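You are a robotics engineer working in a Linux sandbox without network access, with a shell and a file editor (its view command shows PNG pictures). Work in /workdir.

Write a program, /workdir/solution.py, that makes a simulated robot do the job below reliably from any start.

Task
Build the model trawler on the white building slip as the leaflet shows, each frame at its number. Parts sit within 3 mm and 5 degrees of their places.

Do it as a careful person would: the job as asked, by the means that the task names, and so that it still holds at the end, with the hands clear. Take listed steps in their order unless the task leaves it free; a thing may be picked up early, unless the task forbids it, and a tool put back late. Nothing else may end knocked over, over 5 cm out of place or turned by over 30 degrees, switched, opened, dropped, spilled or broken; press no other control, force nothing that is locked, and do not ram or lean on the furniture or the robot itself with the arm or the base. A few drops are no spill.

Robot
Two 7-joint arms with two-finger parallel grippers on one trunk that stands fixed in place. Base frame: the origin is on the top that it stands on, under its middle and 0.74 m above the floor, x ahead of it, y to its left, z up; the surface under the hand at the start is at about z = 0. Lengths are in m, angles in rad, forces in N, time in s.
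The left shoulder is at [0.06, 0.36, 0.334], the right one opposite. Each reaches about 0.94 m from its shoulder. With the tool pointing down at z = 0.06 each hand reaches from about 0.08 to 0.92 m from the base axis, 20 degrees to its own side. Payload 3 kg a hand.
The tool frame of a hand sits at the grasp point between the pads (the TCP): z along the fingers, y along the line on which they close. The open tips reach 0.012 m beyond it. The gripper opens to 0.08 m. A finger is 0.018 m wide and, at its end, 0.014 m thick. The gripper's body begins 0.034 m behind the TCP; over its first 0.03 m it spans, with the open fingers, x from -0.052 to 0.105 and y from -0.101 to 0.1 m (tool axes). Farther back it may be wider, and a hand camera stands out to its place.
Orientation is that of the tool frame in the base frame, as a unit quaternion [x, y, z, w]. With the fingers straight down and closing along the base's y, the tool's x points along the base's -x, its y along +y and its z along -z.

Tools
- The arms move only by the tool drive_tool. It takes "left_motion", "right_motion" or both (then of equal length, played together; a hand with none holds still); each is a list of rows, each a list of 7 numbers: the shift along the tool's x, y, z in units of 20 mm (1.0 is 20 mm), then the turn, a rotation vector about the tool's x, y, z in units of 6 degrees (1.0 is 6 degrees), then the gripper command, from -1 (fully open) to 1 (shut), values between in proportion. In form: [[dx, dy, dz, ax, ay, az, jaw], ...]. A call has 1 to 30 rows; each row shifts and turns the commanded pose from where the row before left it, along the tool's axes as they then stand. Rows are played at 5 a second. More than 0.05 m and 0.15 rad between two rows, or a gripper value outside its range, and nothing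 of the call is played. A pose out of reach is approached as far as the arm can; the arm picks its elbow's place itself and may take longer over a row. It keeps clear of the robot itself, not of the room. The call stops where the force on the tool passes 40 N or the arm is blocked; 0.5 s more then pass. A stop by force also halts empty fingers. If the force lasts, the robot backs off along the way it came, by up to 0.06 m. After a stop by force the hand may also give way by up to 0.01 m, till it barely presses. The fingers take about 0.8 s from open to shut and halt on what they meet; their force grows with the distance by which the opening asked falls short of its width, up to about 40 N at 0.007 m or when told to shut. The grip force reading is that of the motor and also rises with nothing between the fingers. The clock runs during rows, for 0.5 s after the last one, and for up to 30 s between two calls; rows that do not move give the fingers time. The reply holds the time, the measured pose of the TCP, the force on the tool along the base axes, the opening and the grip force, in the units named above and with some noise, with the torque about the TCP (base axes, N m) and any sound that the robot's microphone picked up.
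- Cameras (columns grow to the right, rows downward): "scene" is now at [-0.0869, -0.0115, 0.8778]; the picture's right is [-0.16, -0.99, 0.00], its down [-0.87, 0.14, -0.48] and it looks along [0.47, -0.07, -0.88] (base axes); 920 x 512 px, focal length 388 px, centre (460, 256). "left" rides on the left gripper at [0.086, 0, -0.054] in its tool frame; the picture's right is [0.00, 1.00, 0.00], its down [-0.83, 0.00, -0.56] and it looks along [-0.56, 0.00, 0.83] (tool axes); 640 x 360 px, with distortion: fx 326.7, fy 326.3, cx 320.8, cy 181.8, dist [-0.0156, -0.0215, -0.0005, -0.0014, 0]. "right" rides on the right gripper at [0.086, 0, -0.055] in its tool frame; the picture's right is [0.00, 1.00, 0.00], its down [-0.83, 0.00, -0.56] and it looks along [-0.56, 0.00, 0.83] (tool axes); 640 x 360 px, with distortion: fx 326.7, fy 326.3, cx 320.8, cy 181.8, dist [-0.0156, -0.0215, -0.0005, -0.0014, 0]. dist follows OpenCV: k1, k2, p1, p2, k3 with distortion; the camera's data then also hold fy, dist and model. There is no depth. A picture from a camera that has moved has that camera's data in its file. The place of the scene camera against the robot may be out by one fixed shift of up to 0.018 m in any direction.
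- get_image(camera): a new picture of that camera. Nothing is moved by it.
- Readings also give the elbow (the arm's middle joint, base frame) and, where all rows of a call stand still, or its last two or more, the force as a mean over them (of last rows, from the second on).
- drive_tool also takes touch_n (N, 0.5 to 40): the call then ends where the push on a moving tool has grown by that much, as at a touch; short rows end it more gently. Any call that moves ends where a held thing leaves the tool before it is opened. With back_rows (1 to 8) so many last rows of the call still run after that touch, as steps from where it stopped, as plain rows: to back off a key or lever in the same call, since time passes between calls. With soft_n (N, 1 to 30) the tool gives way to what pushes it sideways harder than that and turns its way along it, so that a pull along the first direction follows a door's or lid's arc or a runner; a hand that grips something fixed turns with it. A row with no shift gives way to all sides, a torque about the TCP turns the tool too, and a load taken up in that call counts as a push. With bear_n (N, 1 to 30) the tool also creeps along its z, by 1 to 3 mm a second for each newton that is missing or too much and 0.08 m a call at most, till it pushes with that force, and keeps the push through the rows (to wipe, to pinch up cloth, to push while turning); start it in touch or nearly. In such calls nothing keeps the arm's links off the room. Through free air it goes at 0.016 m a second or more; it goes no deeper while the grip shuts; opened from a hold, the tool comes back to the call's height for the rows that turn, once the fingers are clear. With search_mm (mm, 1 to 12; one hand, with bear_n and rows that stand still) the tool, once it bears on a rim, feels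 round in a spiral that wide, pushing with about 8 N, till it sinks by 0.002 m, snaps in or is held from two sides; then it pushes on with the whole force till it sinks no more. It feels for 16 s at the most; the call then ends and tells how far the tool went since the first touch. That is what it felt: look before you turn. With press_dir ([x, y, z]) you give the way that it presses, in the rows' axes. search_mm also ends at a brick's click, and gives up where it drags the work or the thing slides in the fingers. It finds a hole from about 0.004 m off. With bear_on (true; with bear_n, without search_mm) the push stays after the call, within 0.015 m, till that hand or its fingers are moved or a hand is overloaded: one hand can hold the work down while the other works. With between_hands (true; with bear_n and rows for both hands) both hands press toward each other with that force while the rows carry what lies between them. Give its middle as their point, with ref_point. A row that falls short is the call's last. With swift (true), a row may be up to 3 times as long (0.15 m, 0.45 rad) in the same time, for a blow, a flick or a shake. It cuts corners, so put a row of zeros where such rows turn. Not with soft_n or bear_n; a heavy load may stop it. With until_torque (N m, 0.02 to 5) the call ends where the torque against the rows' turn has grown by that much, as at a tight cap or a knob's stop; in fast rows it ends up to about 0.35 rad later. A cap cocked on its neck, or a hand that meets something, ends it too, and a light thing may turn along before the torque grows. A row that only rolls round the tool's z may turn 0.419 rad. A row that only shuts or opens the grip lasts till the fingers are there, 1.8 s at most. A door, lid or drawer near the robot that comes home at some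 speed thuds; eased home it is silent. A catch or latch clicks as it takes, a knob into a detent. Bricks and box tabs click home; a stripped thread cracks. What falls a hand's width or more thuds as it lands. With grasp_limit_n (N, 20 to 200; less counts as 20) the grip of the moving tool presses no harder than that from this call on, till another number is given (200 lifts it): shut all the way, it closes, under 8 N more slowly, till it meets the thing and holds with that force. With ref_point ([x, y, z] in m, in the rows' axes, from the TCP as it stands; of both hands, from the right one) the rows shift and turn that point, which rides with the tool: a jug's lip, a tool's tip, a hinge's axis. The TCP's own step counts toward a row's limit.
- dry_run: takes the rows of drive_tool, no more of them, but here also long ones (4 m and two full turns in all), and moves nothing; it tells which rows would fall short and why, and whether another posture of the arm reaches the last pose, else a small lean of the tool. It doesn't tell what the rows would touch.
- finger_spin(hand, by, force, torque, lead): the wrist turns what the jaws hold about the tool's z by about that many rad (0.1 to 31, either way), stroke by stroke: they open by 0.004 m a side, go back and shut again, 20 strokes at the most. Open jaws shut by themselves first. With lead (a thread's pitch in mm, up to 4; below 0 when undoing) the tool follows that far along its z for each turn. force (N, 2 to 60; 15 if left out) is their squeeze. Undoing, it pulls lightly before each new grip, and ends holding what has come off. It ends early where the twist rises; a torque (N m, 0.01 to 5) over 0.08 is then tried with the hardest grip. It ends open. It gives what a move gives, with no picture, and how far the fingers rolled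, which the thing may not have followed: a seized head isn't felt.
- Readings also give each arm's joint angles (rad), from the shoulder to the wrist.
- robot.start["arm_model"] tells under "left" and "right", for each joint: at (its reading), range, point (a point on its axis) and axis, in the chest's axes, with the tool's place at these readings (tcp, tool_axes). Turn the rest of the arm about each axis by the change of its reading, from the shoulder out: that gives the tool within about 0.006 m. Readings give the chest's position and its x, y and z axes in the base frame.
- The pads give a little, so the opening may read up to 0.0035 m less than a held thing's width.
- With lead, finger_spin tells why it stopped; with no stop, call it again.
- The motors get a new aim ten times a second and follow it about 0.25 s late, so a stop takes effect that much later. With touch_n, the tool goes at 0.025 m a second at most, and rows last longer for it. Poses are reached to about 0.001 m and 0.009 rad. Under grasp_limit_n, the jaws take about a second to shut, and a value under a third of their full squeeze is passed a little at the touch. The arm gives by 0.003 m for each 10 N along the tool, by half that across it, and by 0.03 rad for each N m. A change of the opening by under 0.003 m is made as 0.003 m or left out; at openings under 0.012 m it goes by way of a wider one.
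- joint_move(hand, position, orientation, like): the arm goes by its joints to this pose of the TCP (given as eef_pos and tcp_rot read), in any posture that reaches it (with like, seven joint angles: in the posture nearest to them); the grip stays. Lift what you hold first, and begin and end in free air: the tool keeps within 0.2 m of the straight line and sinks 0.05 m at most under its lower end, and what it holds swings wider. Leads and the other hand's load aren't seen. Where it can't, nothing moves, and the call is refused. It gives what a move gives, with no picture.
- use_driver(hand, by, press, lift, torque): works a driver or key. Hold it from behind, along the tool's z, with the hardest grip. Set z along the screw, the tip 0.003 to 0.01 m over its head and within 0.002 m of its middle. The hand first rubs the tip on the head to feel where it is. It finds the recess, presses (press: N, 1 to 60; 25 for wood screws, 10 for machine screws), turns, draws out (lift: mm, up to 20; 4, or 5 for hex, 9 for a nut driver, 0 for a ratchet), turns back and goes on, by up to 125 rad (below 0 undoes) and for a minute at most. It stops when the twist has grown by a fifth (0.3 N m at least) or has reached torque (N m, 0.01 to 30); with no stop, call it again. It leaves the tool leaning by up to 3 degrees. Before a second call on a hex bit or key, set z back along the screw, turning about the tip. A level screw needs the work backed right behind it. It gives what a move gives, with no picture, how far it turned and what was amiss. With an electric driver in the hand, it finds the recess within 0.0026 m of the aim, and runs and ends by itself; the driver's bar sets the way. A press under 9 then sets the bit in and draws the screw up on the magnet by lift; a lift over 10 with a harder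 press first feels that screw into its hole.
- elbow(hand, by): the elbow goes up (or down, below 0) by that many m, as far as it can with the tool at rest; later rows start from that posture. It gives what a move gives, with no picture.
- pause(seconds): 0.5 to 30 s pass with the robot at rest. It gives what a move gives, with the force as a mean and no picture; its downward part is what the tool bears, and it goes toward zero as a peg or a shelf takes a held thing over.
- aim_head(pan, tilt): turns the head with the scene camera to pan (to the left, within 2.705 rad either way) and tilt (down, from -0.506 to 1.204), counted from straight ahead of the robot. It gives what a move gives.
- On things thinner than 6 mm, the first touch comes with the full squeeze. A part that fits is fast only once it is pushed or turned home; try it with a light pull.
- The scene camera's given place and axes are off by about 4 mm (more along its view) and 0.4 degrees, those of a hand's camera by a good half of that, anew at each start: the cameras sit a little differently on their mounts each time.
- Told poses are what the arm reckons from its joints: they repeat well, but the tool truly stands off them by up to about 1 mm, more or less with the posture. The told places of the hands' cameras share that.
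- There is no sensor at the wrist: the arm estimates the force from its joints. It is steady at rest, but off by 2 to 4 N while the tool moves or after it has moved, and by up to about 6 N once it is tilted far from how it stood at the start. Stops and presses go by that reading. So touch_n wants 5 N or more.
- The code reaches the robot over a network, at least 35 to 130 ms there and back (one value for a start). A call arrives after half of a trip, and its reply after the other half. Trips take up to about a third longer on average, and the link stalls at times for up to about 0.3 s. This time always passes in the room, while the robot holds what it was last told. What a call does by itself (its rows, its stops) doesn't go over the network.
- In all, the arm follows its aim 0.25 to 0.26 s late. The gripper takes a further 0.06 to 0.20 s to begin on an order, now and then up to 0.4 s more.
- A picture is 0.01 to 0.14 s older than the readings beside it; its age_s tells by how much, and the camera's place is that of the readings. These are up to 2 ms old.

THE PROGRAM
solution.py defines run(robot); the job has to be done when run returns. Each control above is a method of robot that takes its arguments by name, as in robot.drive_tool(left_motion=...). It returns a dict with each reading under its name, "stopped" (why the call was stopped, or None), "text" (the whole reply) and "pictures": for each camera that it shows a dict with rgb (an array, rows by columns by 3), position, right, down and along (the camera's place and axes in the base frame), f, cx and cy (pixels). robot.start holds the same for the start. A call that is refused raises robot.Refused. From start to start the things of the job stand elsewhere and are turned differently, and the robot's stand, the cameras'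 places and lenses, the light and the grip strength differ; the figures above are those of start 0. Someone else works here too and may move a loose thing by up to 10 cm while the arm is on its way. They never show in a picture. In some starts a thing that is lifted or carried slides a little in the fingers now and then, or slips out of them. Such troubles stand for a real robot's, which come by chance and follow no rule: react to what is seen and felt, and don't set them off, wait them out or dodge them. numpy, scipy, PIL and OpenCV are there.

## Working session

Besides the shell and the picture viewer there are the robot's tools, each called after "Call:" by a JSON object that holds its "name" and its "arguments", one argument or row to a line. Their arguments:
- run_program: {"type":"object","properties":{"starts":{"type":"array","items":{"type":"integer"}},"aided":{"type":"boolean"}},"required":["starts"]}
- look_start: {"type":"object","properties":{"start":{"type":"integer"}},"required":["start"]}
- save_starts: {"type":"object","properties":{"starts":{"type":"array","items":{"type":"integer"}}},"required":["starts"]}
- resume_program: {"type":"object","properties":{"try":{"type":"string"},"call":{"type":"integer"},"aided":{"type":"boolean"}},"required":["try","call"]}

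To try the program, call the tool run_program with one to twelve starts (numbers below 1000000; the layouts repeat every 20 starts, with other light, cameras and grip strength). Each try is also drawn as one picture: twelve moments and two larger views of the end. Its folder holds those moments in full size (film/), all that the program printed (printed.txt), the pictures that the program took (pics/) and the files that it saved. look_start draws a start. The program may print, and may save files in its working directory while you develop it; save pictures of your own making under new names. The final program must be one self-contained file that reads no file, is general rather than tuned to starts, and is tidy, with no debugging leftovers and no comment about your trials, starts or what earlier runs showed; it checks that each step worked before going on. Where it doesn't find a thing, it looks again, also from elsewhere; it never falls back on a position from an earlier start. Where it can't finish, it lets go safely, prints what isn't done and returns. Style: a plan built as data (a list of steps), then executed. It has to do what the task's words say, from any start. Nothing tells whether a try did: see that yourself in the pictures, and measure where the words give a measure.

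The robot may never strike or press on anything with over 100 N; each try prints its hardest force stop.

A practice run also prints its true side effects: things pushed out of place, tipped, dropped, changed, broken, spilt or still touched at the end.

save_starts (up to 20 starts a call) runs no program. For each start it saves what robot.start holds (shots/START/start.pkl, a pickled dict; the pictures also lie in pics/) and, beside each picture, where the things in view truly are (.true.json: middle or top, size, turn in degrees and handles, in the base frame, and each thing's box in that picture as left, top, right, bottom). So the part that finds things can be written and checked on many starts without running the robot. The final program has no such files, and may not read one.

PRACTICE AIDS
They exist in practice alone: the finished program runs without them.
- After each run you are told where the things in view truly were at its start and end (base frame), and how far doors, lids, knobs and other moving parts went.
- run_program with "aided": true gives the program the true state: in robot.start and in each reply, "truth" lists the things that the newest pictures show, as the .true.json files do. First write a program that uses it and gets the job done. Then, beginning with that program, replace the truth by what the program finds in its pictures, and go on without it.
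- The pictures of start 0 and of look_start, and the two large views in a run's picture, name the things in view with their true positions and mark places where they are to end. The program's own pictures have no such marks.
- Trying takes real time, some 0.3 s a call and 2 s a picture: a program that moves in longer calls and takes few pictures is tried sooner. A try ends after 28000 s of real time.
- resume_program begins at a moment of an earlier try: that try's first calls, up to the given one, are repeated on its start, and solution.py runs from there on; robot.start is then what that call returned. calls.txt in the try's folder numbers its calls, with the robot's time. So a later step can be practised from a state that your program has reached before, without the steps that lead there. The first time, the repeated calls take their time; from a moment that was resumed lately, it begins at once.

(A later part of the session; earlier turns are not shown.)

```bash
cd /workdir/dev; cat src/00_head.py src/10_shapes.py
```

```text
"""Builds the model trawler on its slip with two arms and their hand cameras.

Lengths are in mm, angles in degrees unless said otherwise, poses are 4x4
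matrices. Boat axes: x to the bow, y to port, z up from the top of the slip.
"""
import itertools
import math
from dataclasses import dataclass, field, replace
from functools import cached_property

import cv2
import numpy as np
from scipy.ndimage import gaussian_filter1d, maximum_filter1d
from scipy.optimize import linprog
from scipy.spatial.distance import cdist
from scipy.spatial.transform import Rotation

RNG = np.random.default_rng(0)
EX, EY, EZ = np.eye(3)
DOWN = np.diag([-1.0, 1.0, -1.0])


class Trouble(Exception):
    """Something did not work; the step may be tried again."""


class Blocked(Trouble):
    """A step cannot be done now; other steps may clear its way."""


# ---------------------------------------------------------------- geometry

def pose(p=(0, 0, 0), R=np.eye(3)):
    T = np.eye(4)
    T[:3, :3], T[:3, 3] = R, p
    return T


def poses(p, R):
    T = np.tile(np.eye(4), (len(p), 1, 1))
    T[:, :3, :3], T[:, :3, 3] = R, p
    return T


def rot(axis, angle):
    return Rotation.from_rotvec(np.asarray(axis, float) * math.radians(angle)).as_matrix()


def rotvec(R):
    return np.degrees(Rotation.from_matrix(R).as_rotvec())


def from_rotvec(v):
    return Rotation.from_rotvec(np.radians(v)).as_matrix()


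def inv(T):
    return pose(-T[:3, :3].T @ T[:3, 3], T[:3, :3].T)


def apply(T, points):
    return np.asarray(points, float) @ T[:3, :3].T + T[:3, 3]


def apply_each(many, points):
    return points @ many[:, :3, :3].transpose(0, 2, 1) + many[:, None, :3, 3]


def shifted(T, by):
    T = T.copy()
    T[..., :3, 3] += by
    return T


def turned(T, R, about):
    return pose(about, R) @ pose(-about) @ T


def turn_onto(a, b):
    """The least rotation that takes one direction into another."""
    return Rotation.align_vectors([b], [a])[0].as_matrix()


def wrap(angle):
    return (angle + 180) % 360 - 180


def nudge(x):
    """The pose for three shifts and a rotation vector."""
    return pose(x[:3], from_rotvec(x[3:]))


def gap(A, B):
    """Distance and angle between two poses."""
    return np.linalg.norm(A[:3, 3] - B[:3, 3]), np.linalg.norm(rotvec(A[:3, :3] @ B[:3, :3].T))


def unit(v):
    return v / (np.linalg.norm(v, axis=-1, keepdims=True) + 1e-12)


def tool_down(yaw, pitch=0.0):
    """Tool axes; at yaw 0 the camera is on the robot's side, and pitch raises it."""
    return rot(EZ, yaw) @ rot(EY, pitch) @ DOWN


# ------------------------------------------------------------------ shapes

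# A paint's tints (log red/green, log blue/green) run from pale to full, with a scatter around that line.
# Its log brightness against white lies between the last two numbers.
PAINTS = {
    "mat": ((-0.22, 0.18), (-0.30, 0.22), 0.025, -1.5, -0.5),
    "white": ((0.01, -0.04), (-0.01, 0.03), 0.025, -0.8, 0.1),
    "wood": ((0.09, -0.15), (0.16, -0.33), 0.025, -1.6, -0.1),
    "deck": ((0.17, -0.22), (0.24, -0.38), 0.025, -1.5, -0.3),
    "brown": ((0.17, -0.01), (0.42, -0.24), 0.035, -2.2, -0.5),
    "spar": ((0.27, -0.31), (0.38, -0.54), 0.030, -1.5, -0.8),
    "navy": ((-0.30, 0.21), (-0.52, 0.29), 0.025, -1.7, -0.7),
    "brass": ((0.14, -0.40), (0.22, -0.78), 0.030, -1.3, -0.2),
    "glass": ((-0.03, 0.02), (-0.20, 0.16), 0.025, -1.6, -1.0),
    "door": ((0.08, -0.06), (0.20, -0.14), 0.025, -1.8, -1.1),
    "black": ((0.00, 0.00), (-0.04, 0.06), 0.025, -2.2, -0.9),
    "red": ((0.30, 0.00), (1.05, -0.11), 0.035, -1.3, -0.3),
    "orange": ((0.26, -0.20), (0.50, -0.85), 0.045, -1.0, -0.1),
    "yellow": ((0.06, -0.42), (0.12, -1.30), 0.025, -1.3, -0.1),
    "green": ((-0.15, -0.14), (-0.57, -0.60), 0.040, -1.3, -0.3),
    "blue": ((-0.27, 0.28), (-0.64, 0.45), 0.025, -1.1, -0.2),
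    "purple": ((0.09, 0.20), (0.40, 0.70), 0.035, -1.1, -0.2),
}
PAINT_NO = {name: i for i, name in enumerate(PAINTS)}
UNKNOWN = PAINT_NO[None] = len(PAINTS)
LABELS = ("red", "orange", "yellow", "green", "blue", "purple", "black")


def rect(a0, a1, b0, b1):
    return [(a0, b0), (a1, b0), (a1, b1), (a0, b1)]


def circle(a, b, radius, n=16):
    return [(a + radius * math.cos(t), b + radius * math.sin(t)) for t in np.arange(n) * 2 * math.pi / n]


def mirrored(half, axis):
    """Closes an outline of which one half is given."""
    half = np.array(half, float)
    other = half[::-1].copy()
    other[:, axis] *= -1
    return np.vstack([half, other])


def lifted(outline, axis, level):
    return np.insert(np.array(outline, float), axis, level, axis=1)


def area_vector(corners):
    return np.cross(corners, np.roll(corners, -1, 0)).sum(0) / 2


class Shape:
    """A rigid thing as painted flat faces with their edges."""

    def __init__(self):
        self.faces, self.edges, self.solid = [], [], []

    def _face(self, corners, outward, paint, solid):
        normal = unit(area_vector(corners))
        self.faces.append((corners, normal * np.sign(normal @ outward), PAINT_NO[paint]))
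        self.solid.append(solid)
        return len(self.faces) - 1

    def loft(self, low, high, paint):
        """The solid between two outlines with matching corners."""
        up = unit(area_vector(low))
        if up @ (high[0] - low[0]) < 0:
            low, high, up = low[::-1], high[::-1], -up
        bottom, top = self._face(low, -up, paint, True), self._face(high, up, paint, True)
        pairs = list(zip(range(len(low)), np.roll(range(len(low)), -1)))
        sides = [self._face(np.array([low[i], low[j], high[j], high[i]]),
                            np.cross(low[j] - low[i], up), paint, True) for i, j in pairs]
        for i, j in pairs:
            self.edges += [(low[i], low[j], bottom, sides[i]), (high[i], high[j], top, sides[i]),
                           (low[j], high[j], sides[i], sides[j])]
        return self

    def prism(self, outline, axis, low, high, paint):
        return self.loft(lifted(outline, axis, low), lifted(outline, axis, high), paint)

    def box(self, x0, x1, y0, y1, z0, z1, paint):
        return self.prism(rect(x0, x1, y0, y1), 2, z0, z1, paint)

    def patch(self, outline, axis, level, side, paint):
        """A sticker, window or hole on a face that looks along side * axis."""
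        corners = lifted(outline, axis, level + 0.05 * side)
        face = self._face(corners, side * np.eye(3)[axis], paint, False)
        self.edges += [(a, b, face, face) for a, b in zip(corners, np.roll(corners, -1, 0))]
        return self

    @cached_property
    def table(self):
        """Corners, each face's first corner, normals, edge ends, edge faces and which edges are sharp."""
        corners = np.vstack([f[0] for f in self.faces])
        starts = np.cumsum([0] + [len(f[0]) for f in self.faces])
        normals = np.array([f[1] for f in self.faces])
        ends = np.array([e[:2] for e in self.edges])
        sides = np.array([e[2:] for e in self.edges])
        sharp = (sides[:, 0] == sides[:, 1]) | ((normals[sides[:, 0]] * normals[sides[:, 1]]).sum(1) < 0.75)
        return corners, starts, normals, ends, sides, sharp

    @cached_property
    def outline(self):
        """Points along the solid's edges."""
        points = np.vstack([a + np.linspace(0, 1, 2 + int(np.linalg.norm(b - a) / 6))[:, None] * (b - a)
                            for a, b, face, _ in self.edges if self.solid[face]])
        return points[np.unique(np.floor(points / 3.9), axis=0, return_index=True)[1]]

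    @cached_property
    def skin(self):
        """Points along the solid's edges and over its faces."""
        points = [self.outline]
        for corners, normal, _ in itertools.compress(self.faces, self.solid):
            grid = grid_over(corners, normal, 1 + int(np.linalg.norm(area_vector(corners)) / 50))
            points.append(grid[lies_on(grid, corners, normal)])
        return np.vstack(points)

    @cached_property
    def middle(self):
        return (self.outline.min(0) + self.outline.max(0)) / 2

    @cached_property
    def balance(self):
        """The centroid of the surface, which lies close to the centre of mass."""
        fans = np.array([(normal @ np.cross(a - corners[0], b - corners[0]) * np.sign(normal @ area_vector(corners)),
                          *(corners[0] + a + b) / 3)
                         for corners, normal, _ in itertools.compress(self.faces, self.solid)
                         for a, b in zip(corners[1:], corners[2:])])
        return np.average(fans[:, 1:], axis=0, weights=fans[:, 0])

    @cached_property
    def radius(self):
        return np.linalg.norm(self.outline - self.middle, axis=1).max()

    @cached_property
    def dabs(self):
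        """Sample points of the painted surface with normals, paints and weights; small faces and rare paints count more."""
        rows = []
        for i, (corners, normal, paint) in enumerate(self.faces):
            area = np.linalg.norm(area_vector(corners))
            if paint == UNKNOWN or area < 1:
                continue
            points = grid_over(corners, normal)
            points = points[lies_on(points, corners, normal)]
            share = area / max(len(points), 1)
            for j, (other, other_normal, _) in enumerate(self.faces):
                if j != i and (self.solid[i] or j > i and not self.solid[j]) and abs(normal @ other_normal) > 0.999:
                    points = points[~lies_on(points, other, other_normal)]
            rows += [(*p, *normal, paint, share, share / math.sqrt(max(area, 100))) for p in points]
        rows = np.array(rows)
        paints, areas, chances = rows[:, 6].astype(int), rows[:, 7], rows[:, 8]
        chances /= np.sqrt(np.bincount(paints, chances))[paints]
        weights = areas / chances / np.sqrt(np.bincount(paints, areas))[paints]
        pick = np.searchsorted(np.cumsum(chances) / chances.sum(), (np.arange(180) + 0.5) / 180)
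        return rows[pick, :3], rows[pick, 3:6], paints[pick], weights[pick] / weights[pick].sum()


def flat_outline(corners, normal):
    """A face's corners in its own plane, with the plane's axes."""
    along = unit(corners[1] - corners[0])
    axes = np.array([along, np.cross(normal, along)])
    return ((corners - corners[0]) @ axes.T).astype(np.float32), axes


def grid_over(corners, normal, count=233):
    """Evenly spread points over the rectangle around a face."""
    outline, axes = flat_outline(corners, normal)
    shares = np.c_[(np.arange(count) + 0.5) / count, np.arange(count) * 0.618034 % 1]
    return (outline.min(0) + shares * np.ptp(outline, axis=0)) @ axes + corners[0]


def lies_on(points, corners, normal):
    outline, axes = flat_outline(corners, normal)
    on = np.abs((points - corners[0]) @ normal) < 0.2
    on[on] = [cv2.pointPolygonTest(outline, p, False) > 0 for p in ((points[on] - corners[0]) @ axes.T).tolist()]
    return on


STATIONS = [-110 + 40 * k for k in range(7)]
TABS = (-130, -10, 30, 150)
PLUG, HATCH, SOCKET = -50.8, 65.0, 113.3
FUNNEL = -41.4  # from the plug
SHEER = 60.0    # height of the tops of keel, frames and stringers over the slip
PLAY = 0.4      # clearance on each side of a joint
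SLOT = 2 + PLAY
FRAMES = ((34, 36, 4.0), (43, 44, 4.0), (50, 48, 4.0), (54, 48, 4.0), (47, 48, 4.0), (38, 48, 3.0), (22, 46, 2.3))


def board_shape():
    return Shape().box(-380, 380, -180, 180, -10, 0, None).patch(rect(-380, 380, -180, 180), 2, 0, 1, "mat")


def leaflet_shape():
    """The sheet, facing -x, with its two large pictures of the boat. Origin: the middle of its foot."""
    s = Shape().box(0, 3, -210, 210, 0, 300, None)
    s.patch([(-24, 38), (-24, 62), (-45, 71), (-104, 79), (-150, 70), (-196, 50), (-150, 29), (-104, 21), (-45, 28)],
            0, 0, -1, "deck")
    s.patch([(148, 77), (135, 85), (95, 77), (60, 58), (48, 46), (75, 47), (135, 68)], 0, 0, -1, "deck")
    return s.patch(rect(-85, -63, 39, 61), 0, -0.1, -1, "navy").patch(rect(-145, -124, 40, 60), 0, -0.1, -1, "navy")


def slip_shape():
    s = Shape().box(-170, 170, -45, 45, -16, 0, "white").box(-147.5, 147.5, -8.8, 8.8, 0, 10, "white")
    s.patch(rect(-140.5, 140.5, -SLOT, SLOT), 2, 10, 1, None)
    for x, label in zip(STATIONS, LABELS):
        s.patch(circle(x, -33, 7.4), 2, 0, 1, label)
    return s


def keel_shape():
    """Origin: the middle of the top edge."""
    cuts = [(x, [(SLOT, 0), (SLOT, -24), (-SLOT, -24), (-SLOT, 0)]) for x in STATIONS]
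    cuts += [(x, [(5, 0), (5, 5.5), (3.5, 7), (-3.5, 7), (-5, 5.5), (-5, 0)]) for x in TABS]
    top = [(x + dx, z) for x, cut in sorted(cuts, reverse=True) for dx, z in cut]
    outline = [(-140, -60), (140, -60), (140, -48), (160, -30), (175, 0)] + top + [(-140, 0)]
    return Shape().prism(outline, 1, -2, 2, "wood")


def frame_shape(k):
    """Origin: the middle of the top edge."""
    half, height, power = FRAMES[k]
    side = [(half * math.sin(t) ** (2 / power), -height * math.cos(t) ** (2 / power))
            for t in np.radians([3, 10, 22, 35, 48, 60, 72, 83])]
    notch = [(23.9, 0), (23.9, -10), (18.1, -10), (18.1, 0)] if k < 6 else []
    s = Shape().prism(mirrored([(SLOT, -24), (SLOT, -height)] + side + [(half, 0)] + notch, 0), 0, -2, 2, "wood")
    s.patch(rect(-2, 2, -16, 16), 2, 0, 1, LABELS[k])
    for face in (-1, 1):
        s.patch(circle(0, -11, 7.5), 0, 2 * face, face, LABELS[k])
    return s


def stringer_shape():
    """Origin: its centre."""
    return Shape().box(-112.5, 112.5, -2.5, 2.5, -5, 5, "brown")


def deck_shape(half_outline, tabs, origin):
    s = Shape().prism(mirrored(half_outline, 1) - (origin, 0), 2, 0, 4, "deck")
    for x in tabs:
        s.patch(rect(x - origin - 5 - PLAY, x - origin + 5 + PLAY, -SLOT, SLOT), 2, 4, 1, None)
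    return s


def aft_deck_shape():
    """Origin: the underside below the plug for the wheelhouse."""
    s = deck_shape([(-143, 22), (-110, 37), (-70, 45.5), (-30, 52), (9.2, 53.7)], TABS[:2], PLUG)
    s.box(-57.4, 22.8, -20, 20, 4, 18, "white").prism(circle(FUNNEL, 0, 8), 2, 18, 42.5, "navy")
    s.box(-11.8, 11.8, -10, 10, 18, 23.5, "wood")
    return s.loft(lifted(rect(-11.8, 11.8, -10, 10), 2, 23.5), lifted(rect(-10.3, 10.3, -8.5, 8.5), 2, 25), "wood")


def fore_deck_shape():
    """Origin: the underside below the hatch."""
    s = deck_shape([(11, 54.8), (50, 50), (90, 41), (130, 26), (178, 3)], TABS[2:], HATCH)
    s.box(-19, 19, -18, 18, 4, 18.5, "navy").prism(circle(SOCKET - HATCH, 0, 8), 2, 4, 20, "wood")
    return s.patch(circle(SOCKET - HATCH, 0, 5.4), 2, 20, 1, None)


def wheelhouse_shape():
    """Origin: 17 mm above the middle of its foot."""
    s = Shape().box(-18, 18, -18, 18, -17, 13, "white").box(-21, 21, -20, 20, 13, 15.7, "navy")
    s.prism(circle(10, 0, 2.6, 8), 2, 15.7, 20.7, "brass").patch(rect(-12.5, 12.5, -10.5, 10.5), 2, -17, -1, None)
    for y in (-11.2, 0, 11.2):
        s.patch(rect(y - 4.5, y + 4.5, -0.3, 9.5), 0, 18, 1, "glass")
    for side in (-1, 1):
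        s.patch(rect(1.2, 14, -0.3, 9.5), 1, 18 * side, side, "glass")
        s.patch(rect(-14, -3, -14, 9.5), 1, 18 * side, side, "door")
    return s


def mast_shape():
    """Origin: 62 mm above its foot."""
    s = Shape()
    profile = [(-0.5, 4, "spar"), (15.5, 4, "spar"), (16, 5, "spar"), (52, 5, "spar"), (84.5, 3.5, "white"),
               (85, 4.3, "white"), (89, 4.3, "white"), (91.5, 2.2, None)]
    for (z0, r0, paint), (z1, r1, _) in zip(profile, profile[1:]):
        s.loft(lifted(circle(0, 0, r0), 2, z0 - 62), lifted(circle(0, 0, r1), 2, z1 - 62), paint)
    return s


def finger_shape():
    """What the camera sees of the finger on the tool's +y side, its pad at y = 0."""
    s = Shape().box(-9.5, 9.5, 0, 9, -7, 9.5, "black").box(-9.5, 9.5, 9, 14.5, -7, 9.5, None)
    s.loft(lifted(rect(-10, 10, 1, 16), 2, -5), lifted(rect(-11, 11, 1, 27), 2, -22), None)
    return s.box(-11, 11, 1, 28, -36, -22, None)


def blocks(*boxes, paint="wood"):
    s = Shape()
    for box in boxes:
        s.box(*box, paint)
    return s


FINGER = finger_shape()
KEEL_STAND = blocks(*[(x - 10, x + 10, y - 3, y + 3, -60, -46) for x in (-80, 80) for y in (-5.5, 5.5)])
FRAME_STAND = blocks((-12, -SLOT, -2, 2, -50, -10), (SLOT, 12, -2, 2, -50, -10), (-SLOT, SLOT, -2, 2, -50, -24))
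STRINGER_STAND = blocks(*[(x - 6, x + 6, y - 2.5, y + 2.5, -10, 1) for x in (-79, 79) for y in (-5.7, 5.7)])
MAST_STAND = blocks((-11, 11, -11, 11, -62, -48))


@dataclass(eq=False)
class Thing:
    shape: Shape
    pose: np.ndarray = None


def fingers_at(tool, opening):
    return [Thing(FINGER, tool @ pose(R=rot(EZ, turn)) @ pose((0, opening / 2, 0))) for turn in (0, 180)]
```

```bash
cd /workdir/dev; cat src/20_vision.py src/30_search.py
```

```text
# ------------------------------------------------------------------ vision

NEAR = 8.0  # nothing nearer to the lens is drawn


def clipped(corners):
    """The part of a polygon (camera axes) that lies beyond NEAR."""
    kept = []
    for a, b in zip(corners, np.roll(corners, -1, 0)):
        if a[2] >= NEAR:
            kept.append(a)
        if (a[2] >= NEAR) != (b[2] >= NEAR):
            kept.append(a + (b - a) * (NEAR - a[2]) / (b[2] - a[2]))
    return np.array(kept)


class Camera:
    """What is learnt about one hand camera: its true place on its mount and its colour cast."""

    def __init__(self):
        self.offset = np.eye(4)
        self.casts = []

    @property
    def cast(self):
        return np.median(self.casts[:6], axis=0)


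class Lens:
    """A pinhole camera that can draw things."""

    def __init__(self, place, focal, centre, size):
        self.told, self.fingers = place, []
        self.focal, self.centre, self.size = np.array(focal), np.array(centre), np.array(size)

    @property
    def pose(self):
        return self.told

    def pixels(self, points):
        """Picture places of points in camera axes."""
        return points[..., :2] / np.maximum(points[..., 2:], 1e-3) * self.focal + self.centre

    def inside(self, px, margin=0):
        return ((px >= margin) & (px <= self.size - 1 - margin)).all(-1)

    def shows(self, shape, T):
        return self.inside(self.pixels(apply(inv(self.pose) @ T, shape.outline))).mean() > 0.15

    def index(self, px):
        px = np.clip(np.rint(px), 0, self.size - 1).astype(np.intp)
        return px[..., 1], px[..., 0]

    def render(self, things, under=None):
        """Inverse depth, paint and face number of each pixel, drawn over an earlier rendering if one is given."""
        if under is None:
            shape = tuple(self.size[::-1])
            under = np.zeros(shape, np.float32), np.full(shape, UNKNOWN, np.int8), np.zeros(shape, np.int32)
            things = self.fingers + list(things)
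        nearness, paints, faces = (layer.copy() for layer in under)
        number = faces.max()
        for thing in things:
            T = inv(self.pose) @ thing.pose
            corners, starts, normals = thing.shape.table[:3]
            corners, normals = apply(T, corners), normals @ T[:3, :3].T
            offsets = (corners[starts[:-1]] * normals).sum(1)
            for i in np.flatnonzero(offsets < -1e-3):
                polygon = corners[starts[i]:starts[i + 1]]
                if polygon[:, 2].min() < NEAR:
                    polygon = clipped(polygon)
                    if len(polygon) < 3:
                        continue
                px = self.pixels(polygon)
                low = np.maximum(np.floor(px.min(0)), 0).astype(int)
                high = np.minimum(np.ceil(px.max(0)) + 1, self.size).astype(int)
                if (high <= low).any():
                    continue
                mask = np.zeros(tuple((high - low)[::-1]), np.uint8)
                cv2.fillPoly(mask, [np.rint((px - low) * 16).astype(np.int32)], 1, shift=4)
                slope = normals[i] / offsets[i]
                x, y = ((np.arange(low[k], high[k]) - self.centre[k]) / self.focal[k] * slope[k] for k in (0, 1))
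                near = np.clip(y[:, None] + x + slope[2], 1 / polygon[:, 2].max(), 1 / polygon[:, 2].min())
                window = np.s_[low[1]:high[1], low[0]:high[0]]
                front = (mask > 0) & (near > nearness[window])
                nearness[window][front] = near[front]
                paints[window][front] = thing.shape.faces[i][2]
                faces[window][front] = number + 1 + i
            number += len(normals)
        return nearness, paints, faces


class View(Lens):
    """One undistorted picture from a hand camera."""

    def __init__(self, picture, camera, hand_pose, opening):
        axes = Rotation.from_matrix(np.array([picture[k] for k in ("right", "down", "along")], float).T)
        rgb = np.asarray(picture["rgb"], np.float32)
        super().__init__(pose(np.array(picture["position"]) * 1000, axes.as_matrix()),
                         (picture["f"], picture.get("fy", picture["f"])), (picture["cx"], picture["cy"]),
                         rgb.shape[1::-1])
        self.camera, self.hand_pose = camera, hand_pose
        K = np.array([[self.focal[0], 0, self.centre[0]], [0, self.focal[1], self.centre[1]], [0, 0, 1]])
        maps = cv2.initUndistortRectifyMap(K, np.array(picture.get("dist", [0] * 5), float), None, K,
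                                           tuple(self.size), cv2.CV_32FC1)
        self.rgb = np.clip(cv2.remap(rgb, *maps, cv2.INTER_CUBIC, borderMode=cv2.BORDER_REPLICATE), 0, 255)
        self.fingers = fingers_at(hand_pose, opening)
        tint = self._tint()[::3, ::3].reshape(-1, 3)
        grey = tint[np.abs(tint[:, :2]).max(1) < 0.22]
        if len(grey) > 100:
            camera.casts.append(np.median(grey[grey[:, 2] >= np.median(grey[:, 2]), :2], axis=0))

    def _tint(self):
        logs = np.log(cv2.GaussianBlur(self.rgb, (0, 0), 0.7) + 4)
        return np.dstack([logs[..., 0] - logs[..., 1], logs[..., 2] - logs[..., 1], logs.mean(2)])

    @property
    def pose(self):
        return self.told @ self.camera.offset

    @cached_property
    def tint(self):
        """Tints without the colour cast; brightness against white, judged by the lightest pixels or the mat."""
        tint = self._tint() - np.float32([*self.camera.cast, 0])
        mat = tint[..., 2][np.abs(tint[..., :2] - np.mean(PAINTS["mat"][:2], 0)).max(2) < 0.05]
        tint[..., 2] -= max(np.percentile(tint[..., 2], 97), np.percentile(mat, 75) + 0.6 if len(mat) > 5000 else 0)
        return tint

    @cached_property
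    def misfit(self):
        """For each paint, how much worse than the best paint it fits each pixel; last, an unknown paint."""
        a, b, light = self.tint.transpose(2, 0, 1).copy()
        costs = []
        for (a0, b0), (a1, b1), radius, dark, bright in PAINTS.values():
            da, db = a1 - a0, b1 - b0
            share = np.clip(((a - a0) * da + (b - b0) * db) / (da * da + db * db), 0, 1)
            off = ((a - a0 - share * da) ** 2 + (b - b0 - share * db) ** 2) / radius ** 2
            costs.append(3 * np.log1p((off + ((light - np.clip(light, dark, bright)) / 0.15) ** 2) / 4))
        costs = np.array(costs)
        costs -= costs.min(0)
        return np.concatenate([costs, np.full_like(costs[:1], 1.0)]).astype(np.float16)

    def edge_points(self, thing, layers):
        """Points on the thing's visible edges (camera axes), their picture normals and the paints on both sides."""
        T = inv(self.pose) @ thing.pose
        corners, starts, normals, ends, sides, sharp = thing.shape.table
        facing = ((apply(T, corners[starts[:-1]]) * (normals @ T[:3, :3].T)).sum(1) < 0)[sides]
        ends = apply(T, ends[(facing[:, 0] != facing[:, 1]) | (facing[:, 0] & sharp)])
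        length = np.linalg.norm(ends[:, 1] - ends[:, 0], axis=1)
        counts = np.ceil(length * self.focal[0] / np.maximum(ends[..., 2].min(1), 40) / 2).astype(int)
        edge = np.repeat(np.arange(len(ends)), counts)
        share = (np.arange(len(edge)) - np.repeat(np.cumsum(counts) - counts, counts) + 0.5) / counts[edge]
        along = (ends[:, 1] - ends[:, 0])[edge]
        points = ends[edge, 0] + share[:, None] * along
        px = self.pixels(points)
        step = self.pixels(points + along / counts[edge, None] * 0.01) - px
        travelled = np.cumsum(np.minimum(np.linalg.norm(step, axis=1) * 100, 4)) // 4
        across = unit(step)[:, ::-1] * (1, -1)
        nearness, paints, faces = layers
        a, b = self.index(px - 1.6 * across), self.index(px + 1.6 * across)
        behind = 1 / np.maximum(np.minimum.reduce([nearness[a], nearness[b], nearness[self.index(px)]]), 1e-6)
        hidden = points[:, 2] > 1 / np.maximum(nearness[self.index(px)], 1e-6) + 10
        keep = (np.diff(travelled, prepend=-1) > 0) & (points[:, 2] > NEAR) & self.inside(px, 3)
        keep &= (faces[a] != faces[b]) & (points[:, 2] < behind + 1.0) & ~hidden
        return points[keep], across[keep], paints[a][keep], paints[b][keep]

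    def profiles(self, px, across, paint_a, paint_b, reach):
        """Across each edge point, in half pixels: the picture's slope and how much it looks like that edge."""
        steps = np.arange(-2 * reach - 4, 2 * reach + 5) / 2
        line = px[:, None] + steps[:, None] * across[:, None]
        beside = across[:, None, ::-1] * (1, -1)
        rgb = sum(cv2.remap(self.rgb, *np.float32(line + k * beside).transpose(2, 0, 1), cv2.INTER_LINEAR,
                            borderMode=cv2.BORDER_REPLICATE) for k in (-1.2, 0, 1.2)) / 3
        opponent = rgb @ np.float32([[0.2, 1, 0], [0.2, -1, -1], [0.2, 0, 1]])
        slope = np.linalg.norm(gaussian_filter1d(opponent, 1.4, axis=1, order=1), axis=2)
        contrast = slope / (gaussian_filter1d(rgb.mean(2), 4, axis=1) + 25)
        ridge = slope / (maximum_filter1d(slope, 7, axis=1) + 1e-6)
        index = self.index(line)
        like_a, like_b = (np.exp(-0.5 * self.misfit[(paint[:, None], *index)].astype(np.float32))
                          for paint in (paint_a, paint_b))

        def gate(like, like_other, paint, other, side):
            here, there = (np.s_[:, :-8], np.s_[:, 8:])[::side]
            known = (paint != UNKNOWN)[:, None]
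            open_side = 1 - 0.6 * like_other[here] * (other != UNKNOWN)[:, None]
            return 0.15 + 0.85 * np.where(known, like[here], open_side)

        gates = gate(like_a, like_b, paint_a, paint_b, 1) * gate(like_b, like_a, paint_b, paint_a, -1)
        score = (contrast ** 2 / (contrast ** 2 + 0.012 ** 2) * ridge ** 4)[:, 4:-4] * gates
        return slope[:, 4:-4], score * self.inside(line[:, 4:-4], 1)

    def jacobian(self, points, across, frame):
        """Pixels that edge points move across their edges per mm and degree of a nudge in the given frame."""
        F = inv(self.pose) @ frame
        lens = across * self.focal / points[:, 2:]
        push = np.c_[lens, -(lens * points[:, :2]).sum(1) / points[:, 2]]
        return np.c_[push @ F[:3, :3], np.radians(np.cross(points - F[:3, 3], push) @ F[:3, :3])]


def best_shift(J, slope, score, start, spread):
    """The parameters, with a prior around zero, that lay the edge points best on the edges in their profiles.

    The profiles were taken at `start`. Also returns the share of the points that found an edge,
    in which those count more that tell more about the parameters.
    """
    count, width = score.shape
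    reach, rows = (width - 1) / 4, np.arange(count)
    J, start = J * spread, start / spread
    weight = min(1.0, 40 / count)

    def cell(x):
        return np.clip(np.rint(((x - start) @ J.T + reach) * 2), 0, width - 1).astype(np.intp)

    crowd = start[None]
    for blur in (reach / 2, reach / 3, reach / 5, 0.9, 0.6):
        merit = np.log(0.1 + gaussian_filter1d(maximum_filter1d(score, 1 + 2 * int(blur), axis=1), blur, axis=1))
        merit[:, [0, -1]] = np.log(0.1)
        stride = np.linalg.cholesky(np.linalg.inv(np.eye(len(start)) + J.T @ J / count / blur ** 2))
        crowd = np.vstack([crowd, crowd[RNG.integers(len(crowd), size=700)]
                           + RNG.normal(size=(700, len(start))) @ stride.T * RNG.uniform(0.2, 1, (700, 1))])
        total = weight * merit[rows, cell(crowd)].sum(1) - (crowd ** 2).sum(1) / 2
        crowd = crowd[np.argsort(-total)[:12]]
    x = crowd[0]
    peaks = np.pad((slope[:, 1:-1] >= slope[:, :-2]) & (slope[:, 1:-1] > slope[:, 2:]), ((0, 0), (1, 1)))
    places = np.arange(width) / 2 - reach
    for blur in (1.0, 0.8, 0.6, 0.6, 0.6):
        expected = J @ (x - start)
        pull = score * peaks / (1 + ((places - expected[:, None]) / blur) ** 2) ** 2
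        k = np.clip(pull.argmax(1), 1, width - 2)
        before, top, after = slope[rows, k - 1], slope[rows, k], slope[rows, k + 1]
        found = places[k] + np.clip((after - before) / (4 * (2 * top - before - after) + 1e-9), -0.3, 0.3)
        w = pull[rows, k] * weight / 0.5 ** 2
        information = np.eye(len(x)) + J.T @ (J * w[:, None])
        x = np.linalg.solve(information, J.T @ (w * (found + J @ start)))
    support = np.minimum(1, 2.5 * score[rows, k]) * peaks[rows, k] * (np.abs(found - J @ (x - start)) < 1.2)
    leverage = (J @ np.linalg.inv(np.eye(len(x)) + J.T @ J) * J).sum(1)
    return x * spread, float(np.average(support, weights=leverage + leverage.mean() / 2))


@dataclass
class Fit:
    pose: np.ndarray
    change: np.ndarray = field(default_factory=lambda: np.zeros(6))
    support: float = 0.0    # share of the expected edges that the pictures show
    match: float = 0.0      # how well the pixels have the expected paints, 0 to 1
    points: int = 0
    square: bool = False    # it was taken to lie flat in one of its rests

    @property
    def merit(self):
        return (self.support + 0.06 * self.square) * math.sqrt(self.match)

    @property
    def sound(self):
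        return self.support > 0.42 and self.match > 0.48 and self.points >= 30


def edge_evidence(view, things, under, reach):
    """Edge points of the things in one view with their normals and profiles; None if too few show."""
    layers = view.render(things, under)
    points, across, a, b = (np.concatenate(x) for x in zip(*(view.edge_points(t, layers) for t in things)))
    if len(points) < 6:
        return None
    pick = RNG.permutation(len(points))[:700]
    points, across = points[pick], across[pick]
    return (points, across, *view.profiles(view.pixels(points), across, a[pick], b[pick], reach))


def paint_match(views, unders, things):
    """How well the things' paints show where they should: the mean over the paints, the worst counted twice."""
    sums = np.zeros((2, UNKNOWN + 1))
    for view, under in zip(views, unders):
        _, paints, faces = view.render(things, under)
        rows, columns = np.nonzero(faces > under[2].max())
        paint = paints[rows, columns]
        around = view.index(np.c_[columns, rows] + np.array([[(0, 0)], [(1, 0)], [(-1, 0)], [(0, 1)], [(0, -1)]]))
        like = np.exp(-0.5 * view.misfit[(paint, *around)].astype(np.float32).min(0))
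        sums += [np.bincount(paint, w, UNKNOWN + 1) for w in (like, None)]
    shown = sums[1, :UNKNOWN] >= 25
    if not shown.any():
        return 0.0
    shares = sums[0, :UNKNOWN][shown] / sums[1, :UNKNOWN][shown]
    return float(np.r_[shares, shares.min()].mean())


def fit(things, views, scene, frame, spread, reaches=(12, 5, 3)):
    """Moves the things as one body, by a nudge of `frame` within `spread`, onto their edges in the views.

    The scene holds what else is known to stand there. The result's pose is that of the moved frame.
    """
    spread = np.maximum(np.asarray(spread, float), 1e-3)
    unders = [view.render(scene) for view in views]
    x, result = np.zeros(6), Fit(frame)

    def moved():
        return [Thing(t.shape, frame @ nudge(x) @ inv(frame) @ t.pose) for t in things]

    for reach in reaches:
        pivot = pose(apply(frame, x[:3]), frame[:3, :3])
        seen = [(view, edge_evidence(view, moved(), under, reach)) for view, under in zip(views, unders)]
        seen = [(view.jacobian(e[0], e[1], pivot), e[2], e[3]) for view, e in seen if e]
        if not seen:
            return Fit(frame)
        x, support = best_shift(*(np.concatenate(column) for column in zip(*seen)), x, spread)
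        result = Fit(frame @ nudge(x), x, support, points=sum(len(J) for J, _, _ in seen))
    result.match = paint_match(views, unders, moved())
    return result


def calibrate(camera, views, slip, scene):
    """Finds the camera's true place on its mount from views of the slip; returns the slip's pose for that hand."""
    spread = np.array([3, 3, 3, 0.3, 0.3, 0.3, 6, 6, 0.5, 0.15, 0.1, 1.5])
    start, x = slip.pose, np.zeros(12)
    for reach in (16, 8, 4, 3):
        camera.offset, here = nudge(x[:6]), Thing(slip.shape, start @ nudge(x[6:]))
        seen = [(view, edge_evidence(view, [here], view.render(scene), reach)) for view in views]
        seen = [(np.c_[-view.jacobian(e[0], e[1], view.pose), view.jacobian(e[0], e[1], here.pose)], e[2], e[3])
                for view, e in seen if e]
        x, support = best_shift(*(np.concatenate(column) for column in zip(*seen)), x, spread)
    camera.offset = nudge(x[:6])
    return start @ nudge(x[6:]), support


# ------------------------------------------------------------------ search

def discord(view, layers, bare):
    """How badly each pixel agrees with a rendering; `bare` is that figure where the rendering shows nothing."""
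    _, paints, faces = layers
    known = np.where(paints == UNKNOWN, 0, np.take_along_axis(view.misfit, paints[None].astype(np.intp), 0)[0])
    return np.where(faces > 0, known, bare).astype(np.float32)


def gain(thing, views, scene):
    """How much better the pixels that the thing covers are explained with it than without it."""
    total, count = 0.0, 1
    for view in views:
        without = view.render(scene)
        layers = view.render([thing], without)
        covered = layers[2] > without[2].max()
        before, after = (np.minimum(discord(view, x, view.misfit[PAINT_NO["white"]]), 5) for x in (without, layers))
        total += (before - after)[covered].sum()
        count += covered.sum()
    return total / count


class Evidence:
    """How much better than the known scene each of a shape's paints explains the pixels of one view."""

    def __init__(self, view, shape, scene):
        self.view, self.shape = view, shape
        layers = view.render(scene)
        self.nearness = layers[0]
        paints, self.layer = np.unique(shape.dabs[2], return_inverse=True)
        misfit = view.misfit[paints].astype(np.float32)
        table_or_robot = np.minimum(view.misfit[PAINT_NO["white" if scene else "mat"]], view.misfit[PAINT_NO["black"]] + 1)
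        gains = np.clip((discord(view, layers, table_or_robot) - misfit) / 3, -1, 1)
        self.gains = self.sharp = np.minimum(gains, np.maximum(1.3 - misfit / 3, -1))

    def blur(self, px):
        self.gains = np.array([cv2.GaussianBlur((g + cv2.dilate(g, np.ones((1 + 2 * round(px),) * 2))) / 2, (0, 0), px)
                               for g in self.sharp])
        return self

    def score(self, guesses):
        points, normals, _, weights = self.shape.dabs
        T = np.float32(inv(self.view.pose) @ guesses)
        x, y, z = (T[:, k, :3] @ np.float32(points.T) + T[:, k, 3:] for k in range(3))
        facing = -(np.einsum("ni,nij->nj", T[:, :3, 3], T[:, :3, :3]) @ np.float32(normals.T)
                   + np.float32((points * normals).sum(1))) / np.sqrt(x * x + y * y + z * z)
        z = np.maximum(z, NEAR)
        (fx, fy), (cx, cy), (width, height) = self.view.focal.tolist(), self.view.centre.tolist(), self.view.size
        column, row = (x / z * fx + cx + 0.5).astype(np.int32), (y / z * fy + cy + 0.5).astype(np.int32)
        shown = (facing > 0) & (column > 0) & (column < width) & (row > 0) & (row < height)
        cell = (row * width + column) * shown
        shown &= self.nearness.ravel()[cell] * (z - 4) < 1
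        return (self.gains.ravel()[cell + self.layer * width * height] * facing * shown) @ weights

    def guesses(self, count, rests, floors):
        """Poses that put a point of the shape on a pixel of its paint."""
        points, normals, _, _ = self.shape.dabs
        eye = self.view.pose[:3, 3]
        found = []
        for layer, gain in enumerate(self.sharp):
            blobs = cv2.connectedComponents(np.uint8(gain > 0.4))[1]
            rows, columns = np.nonzero(blobs)
            if len(rows) < 4:
                continue
            sizes = np.bincount(blobs[rows, columns])[blobs[rows, columns]]
            chances = np.minimum(sizes / 30, np.sqrt(30 / sizes))
            n = 2 * count // len(self.sharp)
            pick = RNG.choice(len(rows), n, p=chances / chances.sum())
            rays = np.c_[(np.c_[columns[pick], rows[pick]] - self.view.centre) / self.view.focal, np.ones(n)]
            rays = rays @ self.view.pose[:3, :3].T
            tilts = RNG.normal(size=(n, 3)) * 14 * (RNG.random((n, 1)) < (0.3 if len(rests) > 1 else 0))
            R = from_rotvec(tilts) @ from_rotvec(RNG.uniform(0, 360, (n, 1)) * EZ) @ RNG.choice(rests, n)
            dab = RNG.choice(np.flatnonzero(self.layer == layer), n)
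            anchors = np.einsum("nij,nj->ni", R, points[dab])
            heights = RNG.choice(floors, n) + anchors[:, 2] - (R[:, 2] @ self.shape.table[0].T).min(1)
            places = eye + rays * ((heights - eye[2]) / np.minimum(rays[:, 2], -0.05))[:, None] - anchors
            found.append(poses(places, R)[np.einsum("nij,nj,ni->n", R, normals[dab], rays) < 0])
        return found


def apart(shape, A, B):
    """How far the shape's points lie from one pose (or many) to another, at most."""
    points = np.c_[shape.dabs[0][::9], np.ones(20)]
    return np.linalg.norm((A - B) @ points.T, axis=-2).max(-1)


def distinct(shape, guesses, scores, count, spacing):
    """The best guesses that lie apart from one another."""
    order, kept = np.argsort(-scores)[:1500], []
    while len(order) and len(kept) < count:
        kept.append(order[0])
        order = order[apart(shape, guesses[order], guesses[order[0]]) > spacing]
    return guesses[kept], scores[kept]


def varied(shape, guesses, count, stride, level):
    """For each guess, itself and random neighbours about `stride` away; most of them stay level."""
    base = np.repeat(guesses, count, 0)
    n = len(base)
    step = RNG.normal(size=(n, 6)) * RNG.uniform(0.2, 1.2, (n, 1)) * stride * (RNG.random((n, 6)) < 0.6)
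    step[::count] = 0
    extents = np.ptp(shape.outline, axis=0) / 2
    R = base[:, :3, :3]
    shift = np.einsum("nij,nj->ni", R, step[:, :3] * np.sqrt(np.maximum(extents / 25, 1)))
    turn = np.einsum("nij,nj->ni", R, np.degrees(step[:, 3:]) / np.maximum(np.sqrt(extents @ extents - extents ** 2), 12))
    flat = RNG.random(n) < (1 if level else 0.5)
    shift[flat, 2], turn[flat, :2] = 0, 0
    turned = from_rotvec(turn) @ R
    return poses(base[:, :3, 3] + shift + (R - turned) @ shape.middle, turned)


def search(shape, views, scene, rests, floors, allowed, hints):
    """Likely poses of the shape with their scores, the best first.

    It lies in one of the `rests`, turned any way, with its lowest point at one of the heights `floors`.
    """
    evidence = [Evidence(view, shape, scene) for view in views]
    seeds = [g for e in evidence for g in e.guesses(9000 // len(views), rests, floors)]
    guesses = np.concatenate(seeds + [np.reshape(hints, (-1, 4, 4))])
    guesses = guesses[allowed(guesses)]
    if not len(guesses):
        return []

    def score(guesses):
        sunk = np.maximum(min(floors) - 3 - (guesses[:, 2, :3] @ shape.dabs[0][::4].T).min(1) - guesses[:, 2, 3], 0)
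        return sum(e.score(guesses) for e in evidence) - 0.02 * sunk - 9.0 * ~allowed(guesses)

    quarter_turns = [pose(shape.middle, rot(EZ, a)) @ pose(-shape.middle) for a in (90, 180, 270)]
    for blur, count, stride in ((2.5, 48, 5), (1.5, 16, 3), (0.7, 8, 1.5)):
        for e in evidence:
            e.blur(blur)
        guesses, scores = distinct(shape, guesses, score(guesses), count, 2 * stride + 3)
        guesses = np.concatenate([guesses, guesses[0] @ quarter_turns])
        for _ in range(6):
            brood = varied(shape, guesses, 900 // len(guesses), stride, len(rests) == 1).reshape(len(guesses), -1, 4, 4)
            scores = score(brood.reshape(-1, 4, 4)).reshape(brood.shape[:2])
            guesses, scores = brood[np.arange(len(brood)), scores.argmax(1)], scores.max(1)
    return list(zip(*distinct(shape, guesses, scores, 5, 6)))


def fit_one(shape, start, views, scene, spread, reaches=(12, 5, 3), axes=np.eye(3)):
    """Fits one shape by a nudge about its middle, along the given axes."""
    frame = pose(apply(start, shape.middle), axes)
    result = fit([Thing(shape, start)], views, scene, frame, spread, reaches)
    result.pose = result.pose @ inv(frame) @ start
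    return result


def settled(shape, T, rests, floors):
    """The pose laid square in the nearest rest, and on the nearest floor if that is close."""
    up = max((T[:3, :3] @ rest[2] for rest in rests), key=lambda v: v[2])
    T = turned(T, turn_onto(up, EZ), apply(T, shape.middle))
    drop = min(apply(T, shape.outline)[:, 2].min() - np.array(floors), key=abs)
    return shifted(T, -drop * EZ) if abs(drop) < 7 else T


def anywhere(guesses):
    return np.ones(len(guesses), bool)


def identify(shape, views, scene, rests, floors, allowed=anywhere, hints=()):
    """Fits of the shape to its likely places in the views, the best first."""
    guesses = search(shape, views, scene, rests, floors, allowed, hints)
    slack = max(3.0, shape.radius / 30)
    ranked = []
    for guess, score in guesses:
        if score < 0.4 * guesses[0][1] or score <= 0:
            break
        near = [v for v in views if v.shows(shape, guess)]
        best = fit_one(shape, settled(shape, guess, rests, floors), near, scene, (slack, slack, 0.4, 0.3, 0.3, 4))
        best.square = True
        if len(rests) > 1:
            free = fit_one(shape, guess, near, scene, (slack, slack, 3, 5, 5, 5))
            leans = free.pose[2, :3] @ best.pose[2, :3] < math.cos(math.radians(3))
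            if free.merit > best.merit and (leans or not best.sound):
                best = free
        ranked.append((best.merit * math.sqrt(score), best))
    return [best for _, best in sorted(ranked, key=lambda entry: -entry[0])]
```

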